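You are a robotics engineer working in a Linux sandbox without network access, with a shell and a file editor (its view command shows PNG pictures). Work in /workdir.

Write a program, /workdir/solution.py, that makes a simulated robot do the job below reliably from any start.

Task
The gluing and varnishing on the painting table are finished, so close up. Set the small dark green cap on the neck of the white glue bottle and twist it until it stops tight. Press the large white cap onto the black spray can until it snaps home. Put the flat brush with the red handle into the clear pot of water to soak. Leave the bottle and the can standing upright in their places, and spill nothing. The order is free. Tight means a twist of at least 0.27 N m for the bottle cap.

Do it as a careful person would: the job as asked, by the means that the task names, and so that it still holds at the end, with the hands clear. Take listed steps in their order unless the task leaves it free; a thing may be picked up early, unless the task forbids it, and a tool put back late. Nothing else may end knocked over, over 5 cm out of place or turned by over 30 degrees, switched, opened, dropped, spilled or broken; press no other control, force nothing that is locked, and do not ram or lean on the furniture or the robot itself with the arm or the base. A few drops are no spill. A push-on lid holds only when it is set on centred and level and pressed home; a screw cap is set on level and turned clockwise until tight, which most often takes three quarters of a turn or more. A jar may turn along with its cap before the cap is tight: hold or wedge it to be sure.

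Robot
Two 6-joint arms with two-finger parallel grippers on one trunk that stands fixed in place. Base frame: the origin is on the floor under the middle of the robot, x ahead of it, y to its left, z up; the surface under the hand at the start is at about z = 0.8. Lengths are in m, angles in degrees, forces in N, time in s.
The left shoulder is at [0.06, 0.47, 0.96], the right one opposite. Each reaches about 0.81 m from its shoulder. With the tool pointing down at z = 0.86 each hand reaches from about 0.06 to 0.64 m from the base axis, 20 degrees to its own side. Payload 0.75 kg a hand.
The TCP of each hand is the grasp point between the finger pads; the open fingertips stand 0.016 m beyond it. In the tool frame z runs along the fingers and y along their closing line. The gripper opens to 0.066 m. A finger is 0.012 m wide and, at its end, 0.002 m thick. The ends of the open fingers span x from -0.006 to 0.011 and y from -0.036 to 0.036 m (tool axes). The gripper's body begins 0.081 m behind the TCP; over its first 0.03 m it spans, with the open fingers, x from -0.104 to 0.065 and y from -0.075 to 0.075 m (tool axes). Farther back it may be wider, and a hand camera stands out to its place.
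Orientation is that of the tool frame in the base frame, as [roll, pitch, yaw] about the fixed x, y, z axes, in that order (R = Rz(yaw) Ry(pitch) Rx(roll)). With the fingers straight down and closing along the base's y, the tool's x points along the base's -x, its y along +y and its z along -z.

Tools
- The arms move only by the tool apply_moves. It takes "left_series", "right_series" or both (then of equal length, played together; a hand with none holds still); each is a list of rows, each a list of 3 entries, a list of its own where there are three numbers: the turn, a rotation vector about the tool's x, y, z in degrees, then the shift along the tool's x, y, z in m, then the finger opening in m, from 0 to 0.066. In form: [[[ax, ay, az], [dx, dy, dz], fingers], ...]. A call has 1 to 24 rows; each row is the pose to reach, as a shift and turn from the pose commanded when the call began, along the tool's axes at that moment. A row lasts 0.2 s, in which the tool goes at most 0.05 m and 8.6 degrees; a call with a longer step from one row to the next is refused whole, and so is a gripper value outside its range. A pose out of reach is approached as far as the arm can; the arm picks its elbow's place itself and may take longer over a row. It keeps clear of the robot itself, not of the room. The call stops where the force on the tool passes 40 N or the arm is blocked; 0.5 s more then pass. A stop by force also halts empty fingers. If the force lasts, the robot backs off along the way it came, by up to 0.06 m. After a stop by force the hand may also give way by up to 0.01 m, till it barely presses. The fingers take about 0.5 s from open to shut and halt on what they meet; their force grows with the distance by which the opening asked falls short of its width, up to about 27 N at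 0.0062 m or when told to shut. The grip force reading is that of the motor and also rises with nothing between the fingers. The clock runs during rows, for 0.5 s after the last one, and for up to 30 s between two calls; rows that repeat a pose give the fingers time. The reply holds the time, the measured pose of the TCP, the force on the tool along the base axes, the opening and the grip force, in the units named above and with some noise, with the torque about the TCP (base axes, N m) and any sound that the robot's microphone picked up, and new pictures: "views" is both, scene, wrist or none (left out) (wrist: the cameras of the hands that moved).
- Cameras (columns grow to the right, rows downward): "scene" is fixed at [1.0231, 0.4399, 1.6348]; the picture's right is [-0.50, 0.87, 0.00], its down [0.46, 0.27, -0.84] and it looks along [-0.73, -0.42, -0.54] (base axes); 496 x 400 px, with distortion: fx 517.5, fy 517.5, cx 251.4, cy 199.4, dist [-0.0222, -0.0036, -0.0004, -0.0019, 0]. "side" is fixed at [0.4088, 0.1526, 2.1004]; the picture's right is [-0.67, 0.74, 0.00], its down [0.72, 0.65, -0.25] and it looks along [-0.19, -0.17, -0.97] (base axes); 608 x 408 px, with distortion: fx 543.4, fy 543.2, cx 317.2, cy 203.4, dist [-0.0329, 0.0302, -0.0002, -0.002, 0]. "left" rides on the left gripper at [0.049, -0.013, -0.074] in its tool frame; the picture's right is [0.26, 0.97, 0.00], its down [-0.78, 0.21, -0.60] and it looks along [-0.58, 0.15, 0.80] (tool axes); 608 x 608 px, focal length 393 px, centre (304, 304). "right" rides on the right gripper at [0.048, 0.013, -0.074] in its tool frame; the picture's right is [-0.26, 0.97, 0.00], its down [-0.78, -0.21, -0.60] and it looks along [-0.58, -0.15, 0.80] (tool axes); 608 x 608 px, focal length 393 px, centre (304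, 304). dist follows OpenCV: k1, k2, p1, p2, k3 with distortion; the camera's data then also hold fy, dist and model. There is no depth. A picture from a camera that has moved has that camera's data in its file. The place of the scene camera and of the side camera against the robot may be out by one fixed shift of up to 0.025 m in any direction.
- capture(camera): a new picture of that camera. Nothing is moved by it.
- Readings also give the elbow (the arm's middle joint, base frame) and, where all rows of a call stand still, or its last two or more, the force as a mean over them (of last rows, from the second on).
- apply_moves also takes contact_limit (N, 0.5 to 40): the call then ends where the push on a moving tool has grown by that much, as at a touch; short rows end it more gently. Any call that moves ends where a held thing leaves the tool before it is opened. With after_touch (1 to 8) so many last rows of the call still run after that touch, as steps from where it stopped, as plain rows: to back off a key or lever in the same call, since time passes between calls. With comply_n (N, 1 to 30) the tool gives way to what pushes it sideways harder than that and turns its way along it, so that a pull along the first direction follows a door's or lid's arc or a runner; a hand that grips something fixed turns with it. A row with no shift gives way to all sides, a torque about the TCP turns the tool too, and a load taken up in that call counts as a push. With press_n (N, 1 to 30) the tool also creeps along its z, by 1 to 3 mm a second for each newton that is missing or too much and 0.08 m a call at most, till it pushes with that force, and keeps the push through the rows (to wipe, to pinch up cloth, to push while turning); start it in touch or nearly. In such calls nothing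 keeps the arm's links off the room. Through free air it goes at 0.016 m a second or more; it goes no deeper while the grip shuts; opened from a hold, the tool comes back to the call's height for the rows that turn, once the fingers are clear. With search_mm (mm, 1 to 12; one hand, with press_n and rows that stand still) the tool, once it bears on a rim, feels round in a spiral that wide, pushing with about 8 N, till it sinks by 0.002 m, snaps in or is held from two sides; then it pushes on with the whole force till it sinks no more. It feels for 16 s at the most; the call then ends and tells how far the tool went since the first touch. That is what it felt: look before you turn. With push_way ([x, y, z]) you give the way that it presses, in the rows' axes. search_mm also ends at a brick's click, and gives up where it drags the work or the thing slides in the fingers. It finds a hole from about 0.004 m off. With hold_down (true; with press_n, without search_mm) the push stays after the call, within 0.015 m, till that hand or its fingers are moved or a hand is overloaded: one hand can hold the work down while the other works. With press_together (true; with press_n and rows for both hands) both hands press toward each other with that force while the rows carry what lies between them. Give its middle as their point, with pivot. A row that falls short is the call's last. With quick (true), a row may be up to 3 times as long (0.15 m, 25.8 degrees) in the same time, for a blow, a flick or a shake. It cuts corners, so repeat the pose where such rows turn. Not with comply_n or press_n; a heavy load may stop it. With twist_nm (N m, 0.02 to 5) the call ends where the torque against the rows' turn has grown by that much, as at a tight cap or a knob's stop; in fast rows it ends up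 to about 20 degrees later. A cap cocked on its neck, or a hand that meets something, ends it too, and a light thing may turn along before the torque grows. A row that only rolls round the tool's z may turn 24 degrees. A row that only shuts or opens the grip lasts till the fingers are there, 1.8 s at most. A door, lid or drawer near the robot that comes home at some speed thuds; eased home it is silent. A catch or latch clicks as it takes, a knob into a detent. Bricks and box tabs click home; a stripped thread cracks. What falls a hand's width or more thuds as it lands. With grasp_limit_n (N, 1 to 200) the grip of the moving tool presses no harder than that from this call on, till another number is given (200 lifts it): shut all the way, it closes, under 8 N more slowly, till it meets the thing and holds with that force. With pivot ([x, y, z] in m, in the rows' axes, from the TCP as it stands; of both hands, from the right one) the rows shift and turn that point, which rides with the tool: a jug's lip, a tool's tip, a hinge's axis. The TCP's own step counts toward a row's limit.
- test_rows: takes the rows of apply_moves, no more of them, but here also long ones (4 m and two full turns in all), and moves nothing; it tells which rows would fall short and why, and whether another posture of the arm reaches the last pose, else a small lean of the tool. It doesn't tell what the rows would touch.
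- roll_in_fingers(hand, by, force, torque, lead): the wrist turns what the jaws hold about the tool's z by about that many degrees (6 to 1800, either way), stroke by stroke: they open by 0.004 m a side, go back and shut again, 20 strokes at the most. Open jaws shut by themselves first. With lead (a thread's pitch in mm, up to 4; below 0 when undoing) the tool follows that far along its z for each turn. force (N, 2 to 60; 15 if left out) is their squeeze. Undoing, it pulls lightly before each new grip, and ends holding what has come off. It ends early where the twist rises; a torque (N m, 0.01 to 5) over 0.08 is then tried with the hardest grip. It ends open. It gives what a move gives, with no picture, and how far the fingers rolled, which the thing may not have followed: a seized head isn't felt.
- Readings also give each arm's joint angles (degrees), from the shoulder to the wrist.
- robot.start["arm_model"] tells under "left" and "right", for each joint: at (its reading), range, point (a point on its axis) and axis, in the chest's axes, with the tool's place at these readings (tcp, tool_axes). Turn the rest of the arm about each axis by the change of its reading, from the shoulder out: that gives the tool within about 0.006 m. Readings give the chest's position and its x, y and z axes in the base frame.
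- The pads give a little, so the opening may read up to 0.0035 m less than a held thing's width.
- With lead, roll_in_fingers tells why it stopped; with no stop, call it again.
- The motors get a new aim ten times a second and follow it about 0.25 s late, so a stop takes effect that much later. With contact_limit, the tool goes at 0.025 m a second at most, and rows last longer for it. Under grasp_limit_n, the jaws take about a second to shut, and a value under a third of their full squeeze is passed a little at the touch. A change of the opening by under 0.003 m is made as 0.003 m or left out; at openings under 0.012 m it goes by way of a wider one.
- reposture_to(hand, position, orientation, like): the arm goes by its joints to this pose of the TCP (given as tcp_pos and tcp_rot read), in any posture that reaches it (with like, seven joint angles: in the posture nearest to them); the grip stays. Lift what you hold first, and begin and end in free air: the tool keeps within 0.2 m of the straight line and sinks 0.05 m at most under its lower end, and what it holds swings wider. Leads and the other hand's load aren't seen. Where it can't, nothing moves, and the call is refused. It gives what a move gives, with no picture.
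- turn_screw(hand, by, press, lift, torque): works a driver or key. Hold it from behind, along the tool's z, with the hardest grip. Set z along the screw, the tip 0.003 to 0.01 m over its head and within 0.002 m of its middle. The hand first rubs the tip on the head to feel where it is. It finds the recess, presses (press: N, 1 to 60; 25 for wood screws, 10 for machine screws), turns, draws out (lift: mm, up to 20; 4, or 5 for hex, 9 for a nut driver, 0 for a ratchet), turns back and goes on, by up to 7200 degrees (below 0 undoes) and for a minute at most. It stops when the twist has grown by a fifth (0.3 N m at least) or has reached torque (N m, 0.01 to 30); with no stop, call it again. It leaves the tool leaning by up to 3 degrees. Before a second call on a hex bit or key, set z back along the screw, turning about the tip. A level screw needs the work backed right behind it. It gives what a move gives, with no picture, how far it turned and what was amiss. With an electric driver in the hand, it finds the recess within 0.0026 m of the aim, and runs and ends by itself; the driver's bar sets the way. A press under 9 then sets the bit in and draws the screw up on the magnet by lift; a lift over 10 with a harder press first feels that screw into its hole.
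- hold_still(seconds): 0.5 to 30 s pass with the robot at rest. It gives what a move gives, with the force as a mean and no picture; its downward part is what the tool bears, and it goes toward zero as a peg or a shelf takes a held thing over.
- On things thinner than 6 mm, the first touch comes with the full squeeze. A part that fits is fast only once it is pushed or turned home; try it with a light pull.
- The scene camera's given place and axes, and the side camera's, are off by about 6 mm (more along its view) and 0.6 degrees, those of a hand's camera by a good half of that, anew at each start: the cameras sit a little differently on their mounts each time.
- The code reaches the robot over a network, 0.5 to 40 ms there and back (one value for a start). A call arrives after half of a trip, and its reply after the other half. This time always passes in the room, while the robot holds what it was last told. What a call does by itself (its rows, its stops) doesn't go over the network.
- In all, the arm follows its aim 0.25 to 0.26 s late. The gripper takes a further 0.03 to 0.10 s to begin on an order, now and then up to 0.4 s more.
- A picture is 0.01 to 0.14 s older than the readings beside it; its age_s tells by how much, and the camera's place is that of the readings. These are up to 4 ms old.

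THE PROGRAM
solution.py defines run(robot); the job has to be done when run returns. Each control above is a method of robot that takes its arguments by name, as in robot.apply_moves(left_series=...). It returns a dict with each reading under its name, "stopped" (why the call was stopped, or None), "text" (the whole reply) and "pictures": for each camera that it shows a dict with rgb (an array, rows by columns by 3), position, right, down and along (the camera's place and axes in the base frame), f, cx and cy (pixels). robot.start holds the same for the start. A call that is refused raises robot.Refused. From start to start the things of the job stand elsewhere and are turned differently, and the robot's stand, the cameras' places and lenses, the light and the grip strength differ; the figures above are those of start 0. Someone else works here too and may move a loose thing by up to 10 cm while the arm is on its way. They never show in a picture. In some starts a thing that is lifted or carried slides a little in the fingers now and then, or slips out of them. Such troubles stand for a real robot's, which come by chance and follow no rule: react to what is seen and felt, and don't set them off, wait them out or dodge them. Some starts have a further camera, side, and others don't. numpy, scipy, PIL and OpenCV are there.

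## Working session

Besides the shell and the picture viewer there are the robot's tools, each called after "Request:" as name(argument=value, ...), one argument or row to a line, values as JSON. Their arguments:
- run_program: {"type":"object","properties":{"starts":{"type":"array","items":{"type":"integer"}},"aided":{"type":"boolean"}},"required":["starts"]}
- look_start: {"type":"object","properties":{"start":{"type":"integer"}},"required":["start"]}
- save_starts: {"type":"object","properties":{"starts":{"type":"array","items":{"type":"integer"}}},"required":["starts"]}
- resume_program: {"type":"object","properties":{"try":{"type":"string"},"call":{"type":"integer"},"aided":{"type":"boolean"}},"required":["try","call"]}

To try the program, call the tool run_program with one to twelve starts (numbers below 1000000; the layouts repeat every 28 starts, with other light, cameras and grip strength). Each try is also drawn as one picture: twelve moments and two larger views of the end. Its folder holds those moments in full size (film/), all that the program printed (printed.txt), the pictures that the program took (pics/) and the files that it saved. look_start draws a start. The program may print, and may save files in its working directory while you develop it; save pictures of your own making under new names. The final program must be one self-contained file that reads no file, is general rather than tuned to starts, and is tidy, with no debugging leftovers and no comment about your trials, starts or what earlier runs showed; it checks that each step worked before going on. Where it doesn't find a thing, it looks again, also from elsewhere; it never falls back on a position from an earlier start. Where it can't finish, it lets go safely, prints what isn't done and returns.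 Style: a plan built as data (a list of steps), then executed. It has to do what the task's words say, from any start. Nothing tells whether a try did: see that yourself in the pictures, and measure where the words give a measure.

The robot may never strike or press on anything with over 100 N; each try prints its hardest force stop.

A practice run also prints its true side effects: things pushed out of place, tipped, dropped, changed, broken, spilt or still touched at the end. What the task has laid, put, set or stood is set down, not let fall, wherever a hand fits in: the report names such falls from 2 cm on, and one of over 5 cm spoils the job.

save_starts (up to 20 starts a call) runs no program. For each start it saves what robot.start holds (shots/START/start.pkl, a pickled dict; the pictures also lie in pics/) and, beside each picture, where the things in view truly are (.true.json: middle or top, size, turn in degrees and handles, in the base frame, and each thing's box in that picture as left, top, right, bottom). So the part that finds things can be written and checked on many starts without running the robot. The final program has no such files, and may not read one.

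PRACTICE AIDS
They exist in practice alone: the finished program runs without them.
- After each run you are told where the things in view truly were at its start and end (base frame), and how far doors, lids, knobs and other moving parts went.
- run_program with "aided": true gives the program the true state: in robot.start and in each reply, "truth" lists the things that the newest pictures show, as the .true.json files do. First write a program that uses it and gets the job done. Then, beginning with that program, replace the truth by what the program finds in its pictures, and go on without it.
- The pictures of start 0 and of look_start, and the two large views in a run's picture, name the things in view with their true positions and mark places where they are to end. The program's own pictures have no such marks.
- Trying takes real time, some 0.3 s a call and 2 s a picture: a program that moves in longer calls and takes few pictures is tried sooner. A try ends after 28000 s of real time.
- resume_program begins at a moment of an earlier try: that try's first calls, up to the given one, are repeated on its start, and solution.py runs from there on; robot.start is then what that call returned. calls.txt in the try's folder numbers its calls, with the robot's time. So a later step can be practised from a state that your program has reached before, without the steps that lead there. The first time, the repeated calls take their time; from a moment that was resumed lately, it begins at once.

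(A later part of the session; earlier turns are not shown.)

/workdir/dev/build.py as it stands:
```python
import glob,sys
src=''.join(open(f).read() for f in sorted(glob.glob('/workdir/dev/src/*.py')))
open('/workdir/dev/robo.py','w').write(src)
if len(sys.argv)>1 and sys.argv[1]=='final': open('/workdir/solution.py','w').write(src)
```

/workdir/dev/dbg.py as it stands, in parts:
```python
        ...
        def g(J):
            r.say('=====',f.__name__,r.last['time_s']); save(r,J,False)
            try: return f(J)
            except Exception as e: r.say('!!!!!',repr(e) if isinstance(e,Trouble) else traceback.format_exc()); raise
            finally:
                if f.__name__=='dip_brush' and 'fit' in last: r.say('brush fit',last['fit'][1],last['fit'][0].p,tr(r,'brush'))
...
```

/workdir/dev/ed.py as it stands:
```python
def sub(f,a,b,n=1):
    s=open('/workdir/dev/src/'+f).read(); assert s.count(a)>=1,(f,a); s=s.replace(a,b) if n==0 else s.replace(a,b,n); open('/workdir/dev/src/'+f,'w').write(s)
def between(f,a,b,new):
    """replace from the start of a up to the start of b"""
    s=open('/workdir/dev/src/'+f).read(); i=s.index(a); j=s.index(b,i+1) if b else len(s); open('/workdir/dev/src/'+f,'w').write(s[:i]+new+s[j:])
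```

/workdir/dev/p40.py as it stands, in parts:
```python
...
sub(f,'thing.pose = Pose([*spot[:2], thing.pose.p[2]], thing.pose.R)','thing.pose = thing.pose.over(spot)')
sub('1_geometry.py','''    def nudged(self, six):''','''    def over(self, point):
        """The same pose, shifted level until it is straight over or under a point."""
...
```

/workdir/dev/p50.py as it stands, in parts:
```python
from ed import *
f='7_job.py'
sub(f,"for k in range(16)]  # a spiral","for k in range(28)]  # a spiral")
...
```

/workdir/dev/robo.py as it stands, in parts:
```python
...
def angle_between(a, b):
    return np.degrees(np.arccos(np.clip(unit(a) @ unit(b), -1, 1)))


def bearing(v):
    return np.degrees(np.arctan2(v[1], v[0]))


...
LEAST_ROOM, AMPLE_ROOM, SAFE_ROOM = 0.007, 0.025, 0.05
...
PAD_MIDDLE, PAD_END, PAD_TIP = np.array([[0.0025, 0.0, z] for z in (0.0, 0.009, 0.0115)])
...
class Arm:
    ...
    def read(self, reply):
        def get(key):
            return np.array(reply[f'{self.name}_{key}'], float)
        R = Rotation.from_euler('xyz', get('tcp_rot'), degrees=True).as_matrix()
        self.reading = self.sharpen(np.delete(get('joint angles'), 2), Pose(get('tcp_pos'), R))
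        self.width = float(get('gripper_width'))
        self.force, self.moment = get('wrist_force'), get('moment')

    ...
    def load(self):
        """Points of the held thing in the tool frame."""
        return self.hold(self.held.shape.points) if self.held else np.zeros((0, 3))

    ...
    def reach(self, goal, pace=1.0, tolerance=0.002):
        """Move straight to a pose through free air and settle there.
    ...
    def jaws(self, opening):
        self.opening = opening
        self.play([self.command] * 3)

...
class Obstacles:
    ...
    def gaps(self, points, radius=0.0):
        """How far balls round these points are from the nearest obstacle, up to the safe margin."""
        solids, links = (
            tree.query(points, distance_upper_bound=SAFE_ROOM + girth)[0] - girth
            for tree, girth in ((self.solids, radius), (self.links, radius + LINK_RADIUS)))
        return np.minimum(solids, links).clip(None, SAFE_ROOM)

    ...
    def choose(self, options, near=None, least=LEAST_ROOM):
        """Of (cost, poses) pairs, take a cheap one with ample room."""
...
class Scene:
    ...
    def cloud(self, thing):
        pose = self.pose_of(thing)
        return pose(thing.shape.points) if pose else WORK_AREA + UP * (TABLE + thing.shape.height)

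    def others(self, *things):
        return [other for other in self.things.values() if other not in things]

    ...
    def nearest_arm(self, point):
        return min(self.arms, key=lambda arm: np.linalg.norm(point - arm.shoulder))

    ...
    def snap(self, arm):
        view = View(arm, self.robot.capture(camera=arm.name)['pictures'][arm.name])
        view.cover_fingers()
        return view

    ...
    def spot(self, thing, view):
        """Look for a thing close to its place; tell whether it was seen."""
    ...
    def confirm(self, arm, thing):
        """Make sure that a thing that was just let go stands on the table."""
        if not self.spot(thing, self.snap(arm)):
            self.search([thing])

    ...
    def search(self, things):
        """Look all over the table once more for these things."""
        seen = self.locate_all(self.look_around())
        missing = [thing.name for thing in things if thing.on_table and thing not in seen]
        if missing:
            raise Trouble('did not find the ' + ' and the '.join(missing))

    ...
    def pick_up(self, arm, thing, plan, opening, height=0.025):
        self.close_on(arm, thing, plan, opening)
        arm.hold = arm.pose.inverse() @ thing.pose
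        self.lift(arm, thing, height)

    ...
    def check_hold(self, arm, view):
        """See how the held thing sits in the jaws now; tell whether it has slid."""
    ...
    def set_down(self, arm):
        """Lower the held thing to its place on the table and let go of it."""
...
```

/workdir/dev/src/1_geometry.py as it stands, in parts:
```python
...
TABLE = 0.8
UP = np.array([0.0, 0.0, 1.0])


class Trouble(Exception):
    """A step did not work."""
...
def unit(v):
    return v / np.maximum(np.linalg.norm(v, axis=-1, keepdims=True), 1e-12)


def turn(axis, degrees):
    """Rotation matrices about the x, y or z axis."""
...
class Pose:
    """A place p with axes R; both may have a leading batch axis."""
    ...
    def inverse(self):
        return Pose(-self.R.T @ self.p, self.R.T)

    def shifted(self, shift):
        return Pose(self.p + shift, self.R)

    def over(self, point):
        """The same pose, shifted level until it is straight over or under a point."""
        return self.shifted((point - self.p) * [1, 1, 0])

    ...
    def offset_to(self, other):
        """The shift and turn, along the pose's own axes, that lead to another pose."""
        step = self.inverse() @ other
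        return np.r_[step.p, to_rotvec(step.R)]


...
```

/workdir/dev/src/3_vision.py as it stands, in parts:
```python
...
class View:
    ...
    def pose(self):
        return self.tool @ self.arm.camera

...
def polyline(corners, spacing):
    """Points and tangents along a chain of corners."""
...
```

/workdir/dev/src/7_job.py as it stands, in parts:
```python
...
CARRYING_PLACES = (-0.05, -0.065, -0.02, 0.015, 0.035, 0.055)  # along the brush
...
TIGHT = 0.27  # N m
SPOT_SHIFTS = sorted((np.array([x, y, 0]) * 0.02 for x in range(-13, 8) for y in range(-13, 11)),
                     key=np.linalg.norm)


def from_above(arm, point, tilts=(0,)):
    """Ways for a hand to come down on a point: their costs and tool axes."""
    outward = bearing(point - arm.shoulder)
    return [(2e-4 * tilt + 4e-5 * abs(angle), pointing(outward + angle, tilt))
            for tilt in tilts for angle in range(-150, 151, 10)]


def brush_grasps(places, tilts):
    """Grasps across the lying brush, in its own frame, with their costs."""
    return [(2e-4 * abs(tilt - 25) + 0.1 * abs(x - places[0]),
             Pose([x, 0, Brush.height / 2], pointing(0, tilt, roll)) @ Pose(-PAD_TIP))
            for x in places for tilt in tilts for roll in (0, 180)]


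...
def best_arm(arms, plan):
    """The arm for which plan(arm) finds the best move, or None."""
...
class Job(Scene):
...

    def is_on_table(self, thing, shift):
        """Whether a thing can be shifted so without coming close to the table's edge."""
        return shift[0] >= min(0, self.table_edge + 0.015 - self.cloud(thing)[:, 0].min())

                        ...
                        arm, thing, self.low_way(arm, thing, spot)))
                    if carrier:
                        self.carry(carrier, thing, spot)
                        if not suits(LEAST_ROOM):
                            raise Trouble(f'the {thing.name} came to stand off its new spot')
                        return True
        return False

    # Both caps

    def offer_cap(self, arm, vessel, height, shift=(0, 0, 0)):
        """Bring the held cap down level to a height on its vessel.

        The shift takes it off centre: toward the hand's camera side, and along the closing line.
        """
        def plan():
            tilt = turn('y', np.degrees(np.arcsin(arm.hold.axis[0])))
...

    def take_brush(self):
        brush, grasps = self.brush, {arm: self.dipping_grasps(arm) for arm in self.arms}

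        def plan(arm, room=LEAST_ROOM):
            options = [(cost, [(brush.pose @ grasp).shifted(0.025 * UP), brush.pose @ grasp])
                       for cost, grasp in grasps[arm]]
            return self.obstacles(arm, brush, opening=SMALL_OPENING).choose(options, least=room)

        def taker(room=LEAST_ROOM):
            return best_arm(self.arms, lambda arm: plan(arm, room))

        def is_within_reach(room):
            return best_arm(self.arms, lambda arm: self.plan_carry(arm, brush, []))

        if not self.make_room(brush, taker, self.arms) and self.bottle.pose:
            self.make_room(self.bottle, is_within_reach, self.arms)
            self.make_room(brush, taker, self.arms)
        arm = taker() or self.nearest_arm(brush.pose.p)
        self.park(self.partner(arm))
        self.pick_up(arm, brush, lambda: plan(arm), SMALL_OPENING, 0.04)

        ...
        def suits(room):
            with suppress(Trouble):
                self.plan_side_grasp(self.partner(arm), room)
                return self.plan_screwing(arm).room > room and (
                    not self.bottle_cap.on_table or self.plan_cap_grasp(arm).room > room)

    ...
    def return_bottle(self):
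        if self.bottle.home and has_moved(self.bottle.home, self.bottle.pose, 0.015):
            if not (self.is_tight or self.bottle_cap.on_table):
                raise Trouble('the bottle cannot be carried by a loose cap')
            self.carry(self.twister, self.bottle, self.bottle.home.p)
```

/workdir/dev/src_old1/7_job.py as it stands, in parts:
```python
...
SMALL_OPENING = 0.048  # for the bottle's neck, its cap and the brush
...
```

View /workdir/runs/053_start189/film.png

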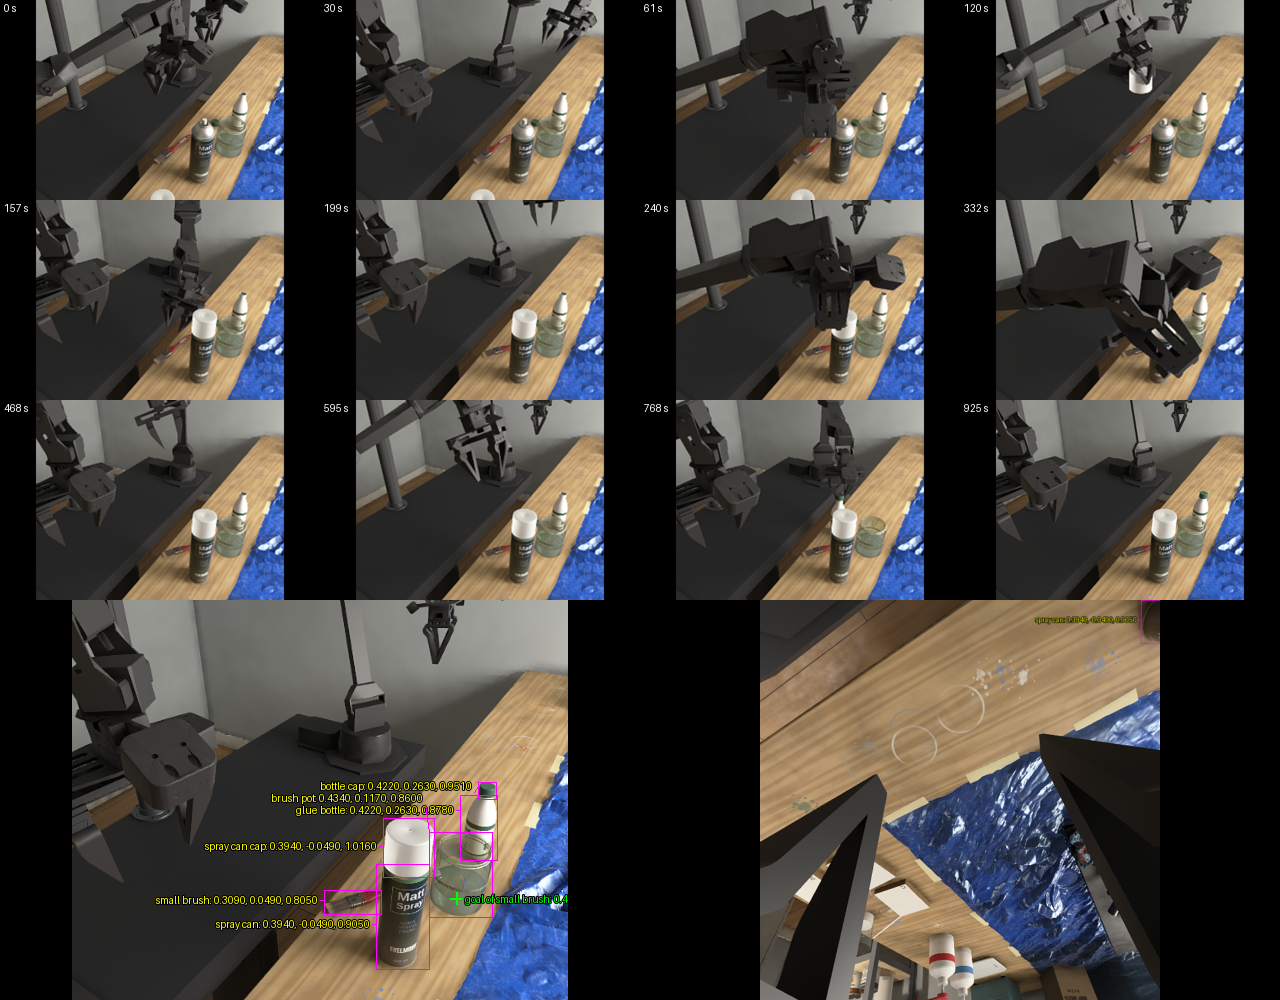

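```bash
cd /workdir/dev; export OMP_NUM_THREADS=1; grep -n -A12 "^def polyline" src/3_vision.py; cat t31.py; wc -l mc*.txt; cat e6.py; cat e4.py
```

```text
126:def polyline(corners, spacing):
127-    """Points and tangents along a chain of corners."""
128-    pieces = []
129-    for a, b in zip(corners, corners[1:]):
130-        count = int(np.linalg.norm(b - a) / spacing) + 1
131-        share = (np.arange(count)[:, None] + 0.5) / count
132-        pieces.append(np.c_[a + share * (b - a), np.tile(unit(b - a), (count, 1))])
133-    pieces = np.vstack(pieces)
134-    return pieces[:, :3], pieces[:, 3:]
135-
136-
"""brush displaced by up to 10 cm: can it be planned?"""
from dbg import *
import glob,sys,re,time
seed=int(sys.argv[1]); rng=np.random.default_rng(seed)
runs=sorted(glob.glob('/workdir/runs/049_*')+glob.glob('/workdir/runs/042_*')+glob.glob('/workdir/runs/040_*'))
class Done(Exception): pass
def carry(s,arm,thing,spot):
    s.moves.append((thing.name,np.round(spot-thing.pose.p,2)[:2].tolist())); thing.pose=thing.pose.over(spot)
Job.carry=carry
Job.park=lambda s,*a:None
def pick_up(s,arm,thing,plan,*a): plan(); raise Done
Job.pick_up=pick_up
t0=time.time()
while time.time()-t0<float(sys.argv[2]):
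    d=runs[rng.integers(len(runs))]
    n=int(re.search(r'(\d+) ===== take_brush',open(d+'/dev.txt').read())[1])
    J=pickle.load(open(d+'/ck_%03d.pkl'%n,'rb'))[0]; J.moves=[]; b=J.brush; p0=b.pose
    for k in range(100):
        b.pose=p0.shifted(turn('z',rng.uniform(0,360))@[rng.uniform(.05,.1),0,0]); c=J.cloud(b); p=b.pose.p
        if c[:,0].min()>J.table_edge-.01 and all(np.linalg.norm((c-t.pose.p)[:,:2],axis=1).min()>t.shape.radius+.005 for t in J.others(b)): break
    else: continue
    t=time.time(); y=bearing(b.pose.R[:,0])
    try: J.take_brush()
    except Done: o='ok'
    except Trouble as e: o=str(e)
    print(d[-12:],np.round(p[:2],3).tolist(),round(y),'pot',np.round(p-J.pot.pose.p,2)[:2].tolist(),o,J.moves,'%.0fs'%(time.time()-t),flush=True)
   95 mc1.txt
   69 mc2.txt
  100 mc3.txt
   97 mc4.txt
  361 total
import sys; sys.path.insert(0,'/workdir/dev')
import dbg,robo
from robo import *
def go(r):
    J=Job(r); J.survey(); b=J.brush; home=b.pose.p.copy(); bg=robo.brush_grasps; k=0
    if not J.pot.pose: J.search([J.pot])
    for place,tilt in [(.055,45),(.055,-45),(-.02,-45),(-.02,30),(.035,-15),(-.065,45),(-.065,-30),(.015,45)]:
        robo.brush_grasps=lambda p,t:bg((place,),(tilt,))
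        s=1 if b.pose.p[1]<home[1]+.01 else -1
        for sh in [(0,.06*s,0),(0,.03*s,0),(0,-.04*s,0)]:
            spot=b.pose.p+sh; arm=best_arm(J.arms,lambda a:J.plan_carry(a,b,J.low_way(a,b,spot)))
            if arm: break
        r.say('#### grasp',place,tilt,arm and arm.name)
        if not arm: continue
        try: J.carry(arm,b,spot); r.say('#### done',spot,dbg.tr(r,'brush')); J.park()
        except Trouble as e:
            r.say('!!!!!',repr(e)); J.make_safe(); J.search([b])
def run(robot):
    r=dbg.Proxy(robot); dbg.hook(r); dbg.guard(r,lambda:go(r))
import sys; sys.path.insert(0,'/workdir/dev')
import dbg,robo
from dbg import *
CK=open('/workdir/dev/ck.txt').read().strip()
def run(robot):
    r=dbg.Proxy(robot); dbg.hook(r)
    def go():
        J=restore(r,CK); J.brush.shape=SHAPES['brush']; J.make_safe()
        t=[t for t in r.last['truth'] if t['name']=='small brush']; r.say(t)
        J.search([J.pot,J.brush])
        r.say(carry_out(J,PLAN[2]))
    dbg.guard(r,go)
```

```bash
cd /workdir/dev; export OMP_NUM_THREADS=1; python - <<'E'
from ed import *
sub('3_vision.py',"""    pieces = np.vstack(pieces)
    return pieces[:, :3], pieces[:, 3:]
""","""    return np.hsplit(np.vstack(pieces), 2)
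""")
sub('1_geometry.py',"""UP = np.array([0.0, 0.0, 1.0])
""","""UP = np.array([0.0, 0.0, 1.0])
ARC_RADIUS = 0.1  # a step is a shift and a turn about the vertical, given as its arc at this radius
""")
sub('1_geometry.py',"""    def over(self, point):
""","""    def moved(self, step):
        R = turn('z', np.degrees(step[..., 3] / ARC_RADIUS))
        return Pose(self.p + step[..., :3], R @ self.R)

    def over(self, point):
""")
sub('7_job.py',"""SPOT_SHIFTS = sorted((np.array([x, y, 0]) * 0.02 for x in range(-13, 8) for y in range(-13, 11)),
                     key=np.linalg.norm)
""","""STEPS_ASIDE = sorted(0.02 * np.array([*product(range(-13, 8), range(-13, 11), [0], range(-9, 10, 3))]),
                     key=np.linalg.norm)
""")
between('7_job.py',"    def is_on_table(self, thing, shift):","    # Both caps",'''    def is_on_table(self, thing, steps):
        """Whether a thing can be moved so without coming close to the table's edge."""
        nearest = min(self.table_edge + 0.015, self.cloud(thing)[:, 0].min() - 0.001)
        return thing.pose.moved(steps)(thing.shape.points)[..., 0].min() >= nearest

    def low_way(self, arm, thing, goal):
        """Steps that take a thing to a goal, just above the table."""
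        obstacles, points = self.obstacles(arm, thing), thing.shape.points[::3]
        shift = (goal.p - thing.pose.p) * [1, 1, 0]
        end = np.r_[shift, ARC_RADIUS * np.radians(thing.pose.offset_to(goal)[5])]
        at_start, at_end = 0.8 * obstacles.gaps(thing.pose.moved(np.outer([0, 1], end))(points))
        room = min(0.012, at_start.min(), max(at_end.min(), LEAST_ROOM))
        for height, bend in product((0.012, 0.04), (0, 0.05, -0.05, 0.1, -0.1)):
            rise, aside = np.r_[height * UP, 0], np.r_[bend * unit(np.cross(UP, shift)), 0]
            way = [rise, rise + end / 2 + aside, rise + end, end]
            steps = polyline(way, 0.01)[0]
            if (self.is_on_table(thing, steps)
                    and obstacles.gaps(thing.pose.moved(steps)(points)).min() > room):
                return way
        raise Trouble(f'there is no clear way for the {thing.name}')

    def plan_carry(self, arm, thing, way=()):
        """A grasp with which the brush or the bottle can be carried along a way."""
        if thing is self.brush:
            grasps = brush_grasps(CARRYING_PLACES, range(-45, 46, 15))
        else:
            grasps = [(cost, Pose(UP * (thing.shape.height - 0.009), R) @ Pose(-PAD_END))
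                      for cost, R in from_above(arm, thing.pose.p, (0, 12, 24, 36, 48))]
        poses = [thing.pose.shifted(0.025 * UP), thing.pose, *map(thing.pose.moved, way)]
        options = [(cost, [pose @ grasp for pose in poses]) for cost, grasp in grasps]
        move = self.obstacles(arm, thing, opening=SMALL_OPENING).choose(options)
        return replace(move, poses=move.poses[:2])

    def carry(self, arm, thing, goal):
        """Move a thing in short stages, so that it is lifted again if it sinks in the jaws."""
        way = []

        def plan():
            way[:] = self.low_way(arm, thing, goal)
            return self.plan_carry(arm, thing, way)

        self.pick_up(arm, thing, plan, SMALL_OPENING, 0.012)
        thing.home = thing.home or thing.pose
        for step in (way[0], *polyline(way[:-1], 0.04)[0], way[-2]):
            arm.reach(thing.pose.moved(step) @ arm.hold.inverse(), 0.4, 0.004)
            self.check_hold(arm, self.snap(arm))
        thing.pose = thing.pose.moved(way[-1]).over(goal.p)
        self.set_down(arm)
        self.confirm(arm, thing)

    def is_within_reach(self, thing, arms):
        return best_arm(arms, lambda arm: self.plan_carry(arm, thing)) is not None

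    def make_room(self, thing, suits, arms):
        """Unless suits(room) holds where a thing is, carry it to the nearest spot where it does.

        Tell whether there is such a spot. Only the brush may be turned.
        """
        here = thing.pose

        def suits_after(step, room):
            thing.pose = here.moved(step)
            suitable, thing.pose = suits(room), here
            return suitable

        if suits(0.012):
            return True
        if not self.is_within_reach(thing, arms):
            return bool(suits(LEAST_ROOM))
        steps = [step for step in STEPS_ASIDE
                 if (thing is self.brush or not step[3]) and self.is_on_table(thing, step)]
        for room, farthest in ((0.018, 0.15), (0.014, 0.3), (LEAST_ROOM, 0.3)):
            for step in steps:
                if np.linalg.norm(step) <= farthest and suits_after(step, room):
                    if not step.any():
                        return True
                    goal = here.moved(step)
                    carrier = best_arm(arms, lambda arm: self.plan_carry(
                        arm, thing, self.low_way(arm, thing, goal)))
                    if carrier:
                        self.carry(carrier, thing, goal)
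                        if not suits(LEAST_ROOM):
                            raise Trouble(f'the {thing.name} came to stand off its new spot')
                        return True
        return False

''')
sub('7_job.py',"""        def is_within_reach(room):
            return best_arm(self.arms, lambda arm: self.plan_carry(arm, brush, []))

""","")
sub('7_job.py',"self.make_room(self.bottle, is_within_reach, self.arms)","self.make_room(self.bottle, lambda _: self.is_within_reach(brush, self.arms), self.arms)")
sub('7_job.py',"self.carry(self.twister, self.bottle, self.bottle.home.p)","self.carry(self.twister, self.bottle, self.bottle.home)")
E
cat ed.py; python build.py; grep -n "# Both caps" src/7_job.py; awk 'length>100{print FILENAME": "FNR": "length}' src/*.py
```

```text
def sub(f,a,b,n=1):
    s=open('/workdir/dev/src/'+f).read(); assert s.count(a)>=1,(f,a); s=s.replace(a,b) if n==0 else s.replace(a,b,n); open('/workdir/dev/src/'+f,'w').write(s)
def between(f,a,b,new):
    """replace from the start of a up to the start of b"""
    s=open('/workdir/dev/src/'+f).read(); i=s.index(a); j=s.index(b,i+1) if b else len(s); open('/workdir/dev/src/'+f,'w').write(s[:i]+new+s[j:])
157:    # Both caps
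src/7_job.py: 16: 103
```

```bash
cd /workdir/dev; export OMP_NUM_THREADS=1; python - <<'E'
from ed import *
sub('7_job.py',"""STEPS_ASIDE = sorted(0.02 * np.array([*product(range(-13, 8), range(-13, 11), [0], range(-9, 10, 3))]),
                     key=np.linalg.norm)
""","""STEPS_ASIDE = sorted((0.02 * np.array(step) for step in product(
    range(-13, 8), range(-13, 11), [0], range(-9, 10, 3))), key=np.linalg.norm)
""")
E
python build.py; cat t29.py; cat > t41.py <<'E'
"""plan take_brush from given checkpoints"""
from dbg import *
import glob,sys,re,time
class Done(Exception): pass
def carry(s,arm,thing,goal):
    m=s.plan_carry(arm,thing,s.low_way(arm,thing,goal)); g=thing.pose.inverse()@m.poses[1]
    s.moves.append((thing.name,arm.name,np.round(goal.p-thing.pose.p,2)[:2].tolist(),round(thing.pose.offset_to(goal)[5]),round(g([PAD_TIP])[0,0],3),round(angle_between(g.axis,-UP)),round(m.room*1e3))); thing.pose=goal
Job.carry=carry
Job.park=lambda s,*a:None
def pick_up(s,arm,thing,plan,*a): s.moves.append((arm.name,round(plan().room*1e3))); raise Done
Job.pick_up=pick_up
def trial(J):
    J.moves=[]; t=time.time()
    try: J.take_brush()
    except Done: o='ok'
    except Trouble as e: o=str(e)
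    return '%s %s %.0fs'%(o,J.moves,time.time()-t)
if __name__=='__main__':
  for d in sys.argv[1:]:
    d='/workdir/runs/'+d
    for n in sorted(set(map(int,re.findall(r'(\d+) ===== take_brush',open(d+'/dev.txt').read()))))[:2]:
        J=pickle.load(open(d+'/ck_%03d.pkl'%n,'rb'))[0]
        print(d[-12:],n,J.brush.pose.p.round(3),round(bearing(J.brush.pose.R[:,0])),trial(J),flush=True)
E
timeout 500 python t41.py 053_start189 052_start181 049_start157
```

```text
"""random landing places of the brush: can it be planned?"""
from dbg import *
import glob,sys,re,time
seed=int(sys.argv[1]); rng=np.random.default_rng(seed)
runs=sorted(glob.glob('/workdir/runs/049_*')+glob.glob('/workdir/runs/042_*'))
class Done(Exception): pass
def carry(s,arm,thing,spot):
    s.moves.append((thing.name,np.round(spot-thing.pose.p,2)[:2].tolist())); thing.pose=thing.pose.over(spot)
Job.carry=carry
Job.park=lambda s,*a:None
def pick_up(s,arm,thing,plan,*a): plan(); raise Done
Job.pick_up=pick_up
t0=time.time()
while time.time()-t0<float(sys.argv[2]):
    d=runs[rng.integers(len(runs))]
    n=int(re.search(r'(\d+) ===== take_brush',open(d+'/dev.txt').read())[1])
    J=pickle.load(open(d+'/ck_%03d.pkl'%n,'rb'))[0]; J.moves=[]; b=J.brush
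    while True:
        p=J.pot.pose.p+np.r_[rng.normal([-.03,0],[.08,.1]),0]; p[2]=.8
        b.pose=Pose(p,turn('z',rng.uniform(0,360))); c=J.cloud(b)
        if p[0]>J.table_edge+.02 and J.obstacles(J.left,b).gaps(c).min()>.001 and all(np.linalg.norm((c-t.pose.p)[:,:2],axis=1).min()>t.shape.radius for t in J.others(b)): break
    t=time.time(); y=bearing(b.pose.R[:,0])
    try: J.take_brush()
    except Done: o='ok'
    except Trouble as e: o=str(e)
    print(d[-12:],np.round(p[:2],3).tolist(),round(y),'pot',np.round(p-J.pot.pose.p,2)[:2].tolist(),o,J.moves,'%.0fs'%(time.time()-t),flush=True)
053_start189 70 [0.269 0.026 0.799] -102 ok [('left', 27)] 1s
053_start189 126 [0.312 0.052 0.8  ] -127 ok [('brush', 'left', [-0.02, 0.0], 34, np.float64(0.015), 15, 20), ('left', 20)] 3s
052_start181 76 [ 0.377 -0.038  0.8  ] 96 ok [('right', 29)] 1s
052_start181 136 [0.477 0.077 0.803] -139 the left hand has no room to work [('bottle', 'left', [0.02, 0.04], 0, np.float64(0.0), 12, 32)] 74s
049_start157 63 [ 0.253 -0.148  0.8  ] -69 ok [('right', 28)] 1s
049_start157 135 [0.441 0.149 0.805] 89 ok [('bottle', 'left', [-0.02, 0.0], 0, np.float64(0.0), 0, 42), ('brush', 'left', [0.04, 0.0], 0, np.float64(-0.05), 15, 10), ('left', 24)] 2s
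```

```bash
cd /workdir/dev; export OMP_NUM_THREADS=1; cat > t42.py <<'E'
from t41 import *
for sh in [(0.02,0.04),(0,0.08),(0,0.12),(-0.04,0.1),(-.1,.1)]:
    J=pickle.load(open('/workdir/runs/052_start181/ck_136.pkl','rb'))[0]
    J.bottle.pose=J.bottle.pose.shifted([*sh,0]); b=J.brush
    o=[]
    for a in J.arms:
        try: o.append(round(J.plan_carry(a,b).room*1e3))
        except Trouble: o.append(None)
    print(sh,o,J.obstacles(J.left,b).gaps(J.cloud(b)).min().round(4),trial(J),flush=True)
E
timeout 560 python t42.py
```

```text
(0.02, 0.04) [10, None] 0.0221 the left hand has no room to work [] 169s
(0, 0.08) [17, None] 0.0221 ok [('left', 12)] 1s
(0, 0.12) [14, None] 0.0221 ok [('left', 14)] 1s
(-0.04, 0.1) [14, None] 0.0221 ok [('left', 14)] 1s
(-0.1, 0.1) [14, None] 0.0221 ok [('left', 14)] 1s
```

```bash
cd /workdir/dev; export OMP_NUM_THREADS=1; python - <<'E'
from ed import *
sub('7_job.py',"def plan_carry(self, arm, thing, way=()):","def plan_carry(self, arm, thing, way=(), least=LEAST_ROOM):")
sub('7_job.py',"""        move = self.obstacles(arm, thing, opening=SMALL_OPENING).choose(options)
        return replace(move, poses=move.poses[:2])""","""        move = self.obstacles(arm, thing, opening=SMALL_OPENING).choose(options, least=least)
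        return replace(move, poses=move.poses[:2])""")
sub('7_job.py',"""    def is_within_reach(self, thing, arms):
        return best_arm(arms, lambda arm: self.plan_carry(arm, thing)) is not None
""","""    def carriers(self, thing, arms, room=LEAST_ROOM):
        \"\"\"Those of the arms that have room to lift a thing.\"\"\"
        return [arm for arm in arms
                if best_arm([arm], lambda arm: self.plan_carry(arm, thing, least=room))]
""")
sub('7_job.py',"""        if not self.is_within_reach(thing, arms):
            return bool(suits(LEAST_ROOM))
""","""        arms = self.carriers(thing, arms)
        if not arms:
            return bool(suits(LEAST_ROOM))
""")
between('7_job.py',"        if not self.make_room(brush, taker, self.arms) and self.bottle.pose:","        arm = taker() or self.nearest_arm(brush.pose.p)","""        def carriers(room):
            return self.carriers(brush, self.arms, room)

        remedies = (brush, taker), (self.bottle, taker), (self.bottle, carriers), (brush, taker)
        for thing, suits in remedies:
            if thing.pose and self.make_room(thing, suits, self.arms) and taker():
                break
""")
sub('7_job.py',"""    def take_brush(self):
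""","""    def take_brush(self):
        \"\"\"Take the brush for dipping. If the hand has no room, first move it or the bottle.\"\"\"
""")
E
python build.py; timeout 500 python t41.py 053_start189 052_start181 049_start157
cat > t43.py <<'E'
"""random landing places of the brush: can it be planned?"""
from t41 import *
seed=int(sys.argv[1]); rng=np.random.default_rng(seed)
runs=sorted(glob.glob('/workdir/runs/049_*')+glob.glob('/workdir/runs/042_*')+glob.glob('/workdir/runs/053_*'))
t0=time.time()
while time.time()-t0<float(sys.argv[2]):
    d=runs[rng.integers(len(runs))]
    n=int(re.search(r'(\d+) ===== take_brush',open(d+'/dev.txt').read())[1])
    J=pickle.load(open(d+'/ck_%03d.pkl'%n,'rb'))[0]; b=J.brush; p0=b.pose.p
    if not J.pot.pose: continue
    while True:
        p=p0+rng.uniform()*(J.pot.pose.p-p0)+np.r_[rng.normal([0,0],[.05,.06]),0]; p[2]=.8
        b.pose=Pose(p,turn('z',rng.uniform(0,360))); c=J.cloud(b)
        if p[0]>J.table_edge+.02 and J.obstacles(J.left,b).gaps(c).min()>.001 and all(np.linalg.norm((c-t.pose.p)[:,:2],axis=1).min()>t.shape.radius for t in J.others(b)): break
    print(d[-12:],np.round(p[:2],3).tolist(),round(bearing(b.pose.R[:,0])),'pot',np.round(p-J.pot.pose.p,2)[:2].tolist(),trial(J),flush=True)
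E
nohup python t43.py 1 500 > mc5.txt 2>&1 &
nohup python t43.py 2 500 > mc6.txt 2>&1 &
```

```text
053_start189 70 [0.269 0.026 0.799] -102 ok [('left', 27)] 1s
053_start189 126 [0.312 0.052 0.8  ] -127 ok [('brush', 'left', [-0.02, 0.0], 34, np.float64(0.015), 15, 20), ('left', 20)] 4s
052_start181 76 [ 0.377 -0.038  0.8  ] 96 ok [('right', 29)] 1s
052_start181 136 [0.477 0.077 0.803] -139 ok [('bottle', 'left', [-0.04, 0.06], 0, np.float64(0.0), 12, 32), ('left', 14)] 3s
049_start157 63 [ 0.253 -0.148  0.8  ] -69 ok [('right', 28)] 1s
049_start157 135 [0.441 0.149 0.805] 89 ok [('bottle', 'left', [-0.02, -0.02], 0, np.float64(0.0), 0, 42), ('brush', 'left', [0.04, 0.0], 0, np.float64(0.055), 30, 28), ('left', 19)] 10s
```

```bash
cd /workdir/runs/053_start186; grep -E "=====|hold bottle|jaws|!!!!!|LOCATE bottle|presence" dev.txt | sed -n 14,120p | cut -c1-190
```

```text
 83 jaws right 0.0 -> 0.0238 at [0.3472, 0.033, 0.8195]
104 jaws right 0.048 -> 0.0479 at [0.3235, 0.0142, 0.8203]
120 jaws right 0.0 -> 0.0158 at [0.3346, -0.0961, 0.8171]
124 ===== dip_brush 225.3
136 jaws right 0.048 -> 0.0479 at [0.4821, -0.0597, 0.9585]
139 ===== park 254.2
140 ===== bring_bottle 259.6
141 jaws left 0.048 -> 0.0479 at [0.273, 0.3544, 1.1624]
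149 jaws left 0.0 -> 0.0238 at [0.4813, 0.2109, 0.9566]
152 hold bottle sup 0.9 p [0.3, -1.9, 153.9] change [-1.1, 0.2, -0.6] [0.5, -0.6, 0.1] w 0.0238 truth ([0.477, 0.209, 0.889], 145.0, 0)
155 hold bottle sup 0.91 p [0.3, -1.5, 154.9] change [0.0, 0.4, 1.0] [-0.2, 0.1, -0.0] w 0.0234 truth ([0.477, 0.208, 0.889], 141.0, 1)
158 hold bottle sup 0.8 p [0.2, -1.6, 155.0] change [-0.1, -0.1, 0.1] [0.0, -0.0, -0.0] w 0.0234 truth ([0.458, 0.207, 0.891], 141.0, 0)
159 !!!!! Trouble('stopped in row 5 (left hand): the held thing left the tool; the commanded pose is now the measured one')
159 ===== make_safe 294.6
160 jaws left 0.048 -> 0.0475 at [0.428, 0.2098, 0.9752]
198 LOCATE bottle 14 True sup 0.65 p [0.4476, 0.2126, 0.8011] moved [-31.2, 1.9, -0.9] err [1.6, 2.6]
198 LOCATE bottle cap 14 True sup 0.77 p [0.3922, 0.1314, 0.8011] moved [-0.1, -0.4, 1.0] err [2.2, 1.4]
198 ===== park 370.0
198 ===== bring_bottle 370.0
209 jaws left 0.0 -> 0.0234 at [0.4459, 0.2121, 0.9603]
212 hold bottle sup 0.68 p [64.1, -0.1, 148.7] change [1.3, -0.7, 4.7] [-0.2, -2.9, 0.1] w 0.0234 truth ([0.442, 0.212, 0.883], 139.0, 1)
216 hold bottle sup 0.69 p [64.0, -0.2, 148.9] change [-0.1, -0.1, 0.2] [0.0, 0.0, -0.0] w 0.0234 truth ([0.446, 0.209, 0.89], 139.0, 2)
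219 hold bottle sup 0.75 p [64.0, -0.3, 149.0] change [-0.1, -0.1, 0.1] [0.0, -0.0, -0.0] w 0.0234 truth ([0.449, 0.194, 0.888], 139.0, 2)
221 hold bottle sup 0.76 p [63.9, -0.4, 149.4] change [-0.0, -0.2, 0.5] [0.1, 0.1, -0.0] w 0.0234 truth ([0.457, 0.16, 0.888], 139.0, 2)
223 hold bottle sup 0.77 p [64.1, -0.7, 149.7] change [0.2, -0.3, 0.2] [0.2, 0.1, -0.0] w 0.0234 truth ([0.467, 0.128, 0.888], 139.0, 2)
225 hold bottle sup 0.78 p [65.2, -0.8, 150.2] change [1.1, -0.1, 0.5] [0.1, 0.6, -0.0] w 0.0234 truth ([0.474, 0.094, 0.889], 139.0, 2)
227 hold bottle sup 0.78 p [65.9, -0.7, 150.2] change [0.7, 0.1, 0.1] [-0.0, 0.3, 0.0] w 0.0234 truth ([0.463, 0.073, 0.89], 139.0, 1)
230 hold bottle sup 0.8 p [64.9, -0.7, 149.9] change [-1.0, -0.0, -0.3] [-0.0, -0.5, 0.0] w 0.0234 truth ([0.43, 0.067, 0.892], 139.0, 1)
232 hold bottle sup 0.73 p [65.6, -0.7, 150.1] change [0.7, -0.1, 0.2] [0.0, 0.3, -0.0] w 0.0234 truth ([0.396, 0.06, 0.892], 139.0, 1)
236 hold bottle sup 0.78 p [65.0, -0.7, 149.9] change [-0.6, 0.0, -0.2] [-0.0, -0.3, 0.0] w 0.0234 truth ([0.361, 0.054, 0.895], 139.0, 1)
238 hold bottle sup 0.77 p [65.1, -0.7, 149.8] change [0.1, 0.0, -0.0] [0.0, 0.0, 0.0] w 0.0234 truth ([0.346, 0.051, 0.89], 139.0, 2)
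239 hold bottle sup 0.77 p [65.1, -0.8, 149.9] change [-0.0, -0.1, 0.1] [0.0, 0.0, -0.0] w 0.0234 truth ([0.345, 0.051, 0.89], 139.0, 2)
242 jaws left 0.048 -> 0.0482 at [0.3508, 0.0504, 0.9644]
246 ===== take_bottle_cap 439.1
253 jaws left 0.0 -> 0.0284 at [0.3912, 0.1313, 0.8198]
256 hold bottle cap sup 0.93 p [-0.5, 0.1, 19.2] change [0.0, -0.4, -0.1] [0.0, -0.0, 0.0] w 0.0284 truth ([0.389, 0.129, 0.834], -110.0, 1)
256 ===== set_bottle_cap 452.1
258 hold bottle cap sup 0.88 p [-0.6, 0.2, 19.4] change [-0.1, 0.0, 0.3] [0.1, -0.0, -0.0] w 0.0284 truth ([0.372, 0.06, 1.023], -89.0, 1)
261 hold bottle cap sup 0.8 p [-0.4, 0.1, 19.3] change [0.2, -0.1, -0.2] [0.3, -0.0, 0.0] w 0.0284 truth ([0.346, 0.058, 0.983], -90.0, 0)
479 jaws left 0.048 -> 0.0482 at [0.3416, 0.061, 0.9668]
484 presence bottle capped 0.84 ([0.338, 0.062, 0.878], 139.0, 0)
484 presence bottle  0.59 ([0.338, 0.062, 0.878], 139.0, 0)
484 ===== park 744.8
485 ===== hold_bottle 749.9
486 jaws right 0.066 -> 0.0657 at [0.2702, -0.3505, 1.1571]
500 jaws right 0.0 -> 0.0495 at [0.3404, 0.069, 0.8818]
500 ===== screw_bottle_cap 771.4
514 jaws left 0.0 -> 0.0281 at [0.3393, 0.0673, 0.9686]
523 jaws left 0.048 -> 0.0479 at [0.3378, 0.0651, 0.9582]
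529 jaws left 0.0 -> 0.0284 at [0.3397, 0.0668, 0.9658]
537 ===== release_bottle 819.0
538 jaws left 0.048 -> 0.0479 at [0.3394, 0.0649, 0.9619]
542 jaws right 0.066 -> 0.066 at [0.3397, 0.069, 0.8828]
544 ===== park 829.4
549 ===== return_bottle 848.9
561 jaws left 0.0 -> 0.0281 at [0.34, 0.0607, 0.9605]
565 hold bottle sup 0.83 p [1.3, 0.7, 160.8] change [0.4, 0.1, 0.6] [-0.2, 0.2, -0.0] w 0.0281 truth ([0.338, 0.06, 0.888], 139.0, 0)
568 hold bottle sup 0.89 p [1.3, 0.7, 160.8] change [-0.0, -0.0, -0.1] [-0.0, -0.0, -0.0] w 0.0281 truth ([0.336, 0.062, 0.89], 139.0, 0)
570 hold bottle sup 0.86 p [1.3, 0.7, 160.8] change [0.0, 0.0, -0.0] [-0.0, 0.0, -0.0] w 0.0281 truth ([0.348, 0.072, 0.889], 139.0, 0)
574 hold bottle sup 0.87 p [1.3, 0.7, 160.7] change [0.0, -0.0, -0.0] [0.0, 0.0, -0.0] w 0.0281 truth ([0.372, 0.098, 0.891], 139.0, 0)
576 hold bottle sup 0.87 p [1.3, 0.7, 160.7] change [0.0, 0.0, -0.0] [-0.0, 0.0, -0.0] w 0.0281 truth ([0.396, 0.121, 0.891], 139.0, 0)
578 hold bottle sup 0.88 p [1.3, 0.7, 160.8] change [-0.0, -0.0, 0.1] [-0.0, -0.0, 0.0] w 0.0281 truth ([0.418, 0.146, 0.89], 139.0, 0)
582 hold bottle sup 0.84 p [1.3, 0.7, 160.4] change [-0.0, -0.0, -0.4] [0.0, -0.0, 0.0] w 0.0281 truth ([0.443, 0.171, 0.891], 139.0, 0)
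584 hold bottle sup 0.86 p [1.3, 0.7, 160.2] change [0.0, 0.0, -0.1] [-0.0, -0.0, 0.0] w 0.0281 truth ([0.466, 0.195, 0.89], 139.0, 0)
586 hold bottle sup 0.85 p [1.3, 0.7, 160.3] change [-0.0, 0.0, 0.0] [0.0, 0.0, 0.0] w 0.0281 truth ([0.477, 0.207, 0.889], 139.0, 0)
587 hold bottle sup 0.85 p [1.3, 0.7, 160.3] change [0.0, 0.0, 0.0] [-0.0, 0.0, -0.0] w 0.0281 truth ([0.478, 0.207, 0.889], 139.0, 0)
592 jaws left 0.048 -> 0.0482 at [0.4803, 0.2101, 0.9606]
596 ===== park 898.4
```

```bash
sleep 420; cd /workdir/dev; cat mc5.txt mc6.txt | wc -l; grep -h -v " ok " mc5.txt mc6.txt | cut -c1-200
```

```text
57
053_start181 [0.475, 0.041] -164 pot [-0.0, 0.07] the left hand has no room to work [] 237s
053_start182 [0.298, -0.065] 67 pot [-0.08, -0.02] the right hand has no room to work [] 85s
049_start163 [0.559, -0.086] 147 pot [0.11, 0.02] the right hand has no room to work [] 18s
042_start131 [0.477, -0.158] -4 pot [0.0, -0.07] the right hand has no room to work [] 81s
049_start166 [0.37, -0.07] 132 pot [-0.03, -0.06] the right hand has no room to work [] 74s
```

```bash
cd /workdir/runs/053_start186; awk '{n=$1+0} n>=238 && n<=300' dev.txt | cut -c1-190; awk '{n=$1+0} n>=300 && n<=485' dev.txt | grep press | awk 'NR%3==0' | cut -c1-150
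```

```text
238 hold bottle sup 0.77 p [65.1, -0.7, 149.8] change [0.1, 0.0, -0.0] [0.0, 0.0, 0.0] w 0.0234 truth ([0.346, 0.051, 0.89], 139.0, 2)
239 hold bottle sup 0.77 p [65.1, -0.8, 149.9] change [-0.0, -0.1, 0.1] [0.0, 0.0, -0.0] w 0.0234 truth ([0.345, 0.051, 0.89], 139.0, 2)
240 reach left [0.3516, 0.0499, 0.9696] calls 1 err [0.9, -0.0, 0.6] [-0.1, 0.0, 0.5] q [59.0, 18.0, 85.0, -11.0, 57.0, 29.0]
242 jaws left 0.048 -> 0.0482 at [0.3508, 0.0504, 0.9644]
245 reach left [0.3515, 0.0498, 1.0068] calls 3 err [-2.1, -0.8, -2.4] [0.2, -0.2, -0.1] q [59.0, 17.0, 80.0, -11.0, 63.0, 28.0]
246 locate bottle 1 True sup 0.69 p [0.3438, 0.0564, 0.8038] moved [-3.8, 3.8, 0.6] err [0.8, 2.4]
246 ===== take_bottle_cap 439.1
248 locate bottle cap 1 True sup 0.85 p [0.3916, 0.1312, 0.8005] moved [-0.6, -0.1, -0.6] err [1.6, 1.2]
249 reach left [0.3916, 0.1312, 0.8405] calls 1 err [-0.9, 0.7, 0.1] [-0.1, -0.2, -0.1] q [46.0, 32.0, 86.0, -0.0, 61.0, -30.0]
250 locate bottle cap 1 True sup 0.83 p [0.3919, 0.131, 0.8004] moved [0.3, -0.2, -0.1] err [1.9, 1.0]
251 reach left [0.3919, 0.131, 0.8404] calls 1 err [0.1, -0.2, 1.6] [0.0, 0.0, -0.1] q [46.0, 32.0, 86.0, -0.0, 61.0, -30.0]
252 reach left [0.3919, 0.131, 0.8204] calls 1 err [0.1, -0.3, 0.2] [0.0, 0.1, -0.1] q [46.0, 34.0, 87.0, 0.0, 59.0, -30.0]
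253 jaws left 0.0 -> 0.0284 at [0.3912, 0.1313, 0.8198]
255 reach left [0.3912, 0.1313, 0.8448] calls 2 err [-0.5, -0.2, -0.0] [0.2, 0.1, 0.4] q [46.0, 32.0, 86.0, 0.0, 63.0, -30.0]
256 hold bottle cap sup 0.93 p [-0.5, 0.1, 19.2] change [0.0, -0.4, -0.1] [0.0, -0.0, 0.0] w 0.0284 truth ([0.389, 0.129, 0.834], -110.0, 1)
256 ===== set_bottle_cap 452.1
258 hold bottle cap sup 0.88 p [-0.6, 0.2, 19.4] change [-0.1, 0.0, 0.3] [0.1, -0.0, -0.0] w 0.0284 truth ([0.372, 0.06, 1.023], -89.0, 1)
258 locate bottle 1 True sup 0.9 p [0.3442, 0.0557, 0.8027] moved [0.4, -0.7, -1.1] err [1.2, 1.7]
260 reach left [0.3486, 0.0594, 0.9942] calls 2 err [0.4, 0.3, 0.7] [0.0, 0.1, 0.0] q [55.0, 30.0, 59.0, -0.0, 91.0, -1.0]
261 hold bottle cap sup 0.8 p [-0.4, 0.1, 19.3] change [0.2, -0.1, -0.2] [0.3, -0.0, 0.0] w 0.0284 truth ([0.346, 0.058, 0.983], -90.0, 0)
261 gone? bottle 0 0.85 ([0.343, 0.054, 0.878], 139.0, 0)
266 reach left [0.3487, 0.0593, 0.983] calls 5 err [-0.2, 0.0, 0.6] [-0.5, -0.3, 0.1] q [55.0, 30.0, 62.0, -1.0, 88.0, -0.0]
267 press (2,) p [0.3498, 0.0576, 0.9765] F [8.5, -12.3, 11.2] Mz -0.03 q6 -1
268 press (3,) p [0.3494, 0.0581, 0.9765] F [11.2, -16.3, 14.2] Mz -0.03 q6 0
269 press (4,) p [0.3489, 0.0595, 0.9767] F [2.4, -3.9, 6.4] Mz 0.0 q6 0
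271 reach left [0.3489, 0.0595, 0.9837] calls 2 err [0.3, 0.7, 0.1] [-0.4, 0.4, 0.1] q [55.0, 30.0, 61.0, -1.0, 89.0, -0.0]
276 reach left [0.3439, 0.0558, 0.9817] calls 5 err [-0.2, -0.3, 2.0] [-0.3, 0.1, -0.6] q [56.0, 30.0, 62.0, -1.0, 88.0, 1.0]
277 press (2,) p [0.3437, 0.0558, 0.9758] F [11.3, -16.6, 7.9] Mz 0.03 q6 1
278 press (3,) p [0.3438, 0.0558, 0.9758] F [10.5, -15.1, 8.1] Mz 0.0 q6 1
279 press (4,) p [0.3437, 0.0561, 0.9725] F [-1.4, 3.4, 2.4] Mz -0.01 q6 1
282 reach left [0.3437, 0.0561, 0.9837] calls 3 err [-1.7, -0.1, 3.4] [-0.1, 0.4, 0.3] q [56.0, 31.0, 61.0, -1.0, 89.0, -0.0]
283 reach left [0.3434, 0.0563, 0.9817] calls 1 err [-0.4, -0.2, -0.1] [0.1, 0.1, 0.1] q [56.0, 30.0, 62.0, -1.0, 88.0, 0.0]
284 press (2,) p [0.3434, 0.0566, 0.9766] F [12.4, -18.4, 6.7] Mz -0.03 q6 0
285 press (3,) p [0.3433, 0.0567, 0.9766] F [0.7, -1.6, 3.6] Mz 0.04 q6 0
286 press (4,) p [0.3437, 0.0563, 0.9761] F [2.9, -3.0, 15.5] Mz -0.03 q6 0
292 reach left [0.3437, 0.0563, 0.9837] calls 6 err [-0.1, -0.2, -0.4] [-0.1, -0.0, 0.1] q [56.0, 30.0, 61.0, -1.0, 89.0, 0.0]
296 reach left [0.344, 0.0548, 0.9817] calls 4 err [-0.7, 0.1, -1.0] [-0.1, -0.1, -0.2] q [56.0, 30.0, 61.0, -1.0, 88.0, 1.0]
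297 press (2,) p [0.3454, 0.0525, 0.9759] F [9.1, -11.4, 15.7] Mz 0.0 q6 0
298 press (3,) p [0.3451, 0.053, 0.9758] F [9.6, -15.9, 15.9] Mz -0.04 q6 0
299 press (4,) p [0.3448, 0.0534, 0.9759] F [10.7, -14.7, 17.0] Mz -0.01 q6 0
307 press (4,) p [0.3443, 0.0585, 0.9764] F [5.6, -7.4, 15.2] Mz -0.01 q6 0
319 press (4,) p [0.3415, 0.0565, 0.976] F [-6.3, 8.2, 4.5] Mz 0.03 q6 1
331 press (4,) p [0.3454, 0.0547, 0.9757] F [8.5, -10.4, 18.6] Mz -0.03 q6 0
339 press (4,) p [0.343, 0.0582, 0.9761] F [7.5, -11.2, 18.8] Mz -0.01 q6 1
350 press (4,) p [0.3421, 0.0549, 0.976] F [-2.8, 3.7, 5.8] Mz -0.03 q6 1
361 press (4,) p [0.3452, 0.0561, 0.976] F [-0.8, 2.7, 11.6] Mz 0.01 q6 0
371 press (4,) p [0.3407, 0.0581, 0.9759] F [-0.9, 0.9, 10.3] Mz -0.04 q6 0
384 press (4,) p [0.3449, 0.0526, 0.9758] F [8.5, -14.2, 20.7] Mz 0.02 q6 0
397 press (4,) p [0.3445, 0.0581, 0.976] F [-1.1, 1.9, 4.5] Mz -0.01 q6 0
404 press (4,) p [0.3427, 0.0535, 0.9759] F [3.9, -3.8, 13.7] Mz -0.04 q6 1
414 press (4,) p [0.345, 0.0564, 0.976] F [-5.3, 8.2, 7.2] Mz -0.04 q6 0
429 press (4,) p [0.3409, 0.0594, 0.9759] F [1.9, -3.1, 9.3] Mz 0.0 q6 1
442 press (4,) p [0.3433, 0.0528, 0.9755] F [2.2, -4.2, 10.1] Mz -0.05 q6 1
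449 press (4,) p [0.346, 0.0583, 0.976] F [-4.0, 6.2, 7.4] Mz -0.02 q6 0
460 press (4,) p [0.3407, 0.0557, 0.9759] F [-11.3, 16.8, -4.2] Mz -0.01 q6 1
469 press (4,) p [0.3452, 0.054, 0.9762] F [3.5, -5.6, 9.5] Mz 0.0 q6 0
477 press (4,) p [0.3418, 0.0608, 0.9687] F [2.0, -1.3, 5.7] Mz 0.01 q6 0
```

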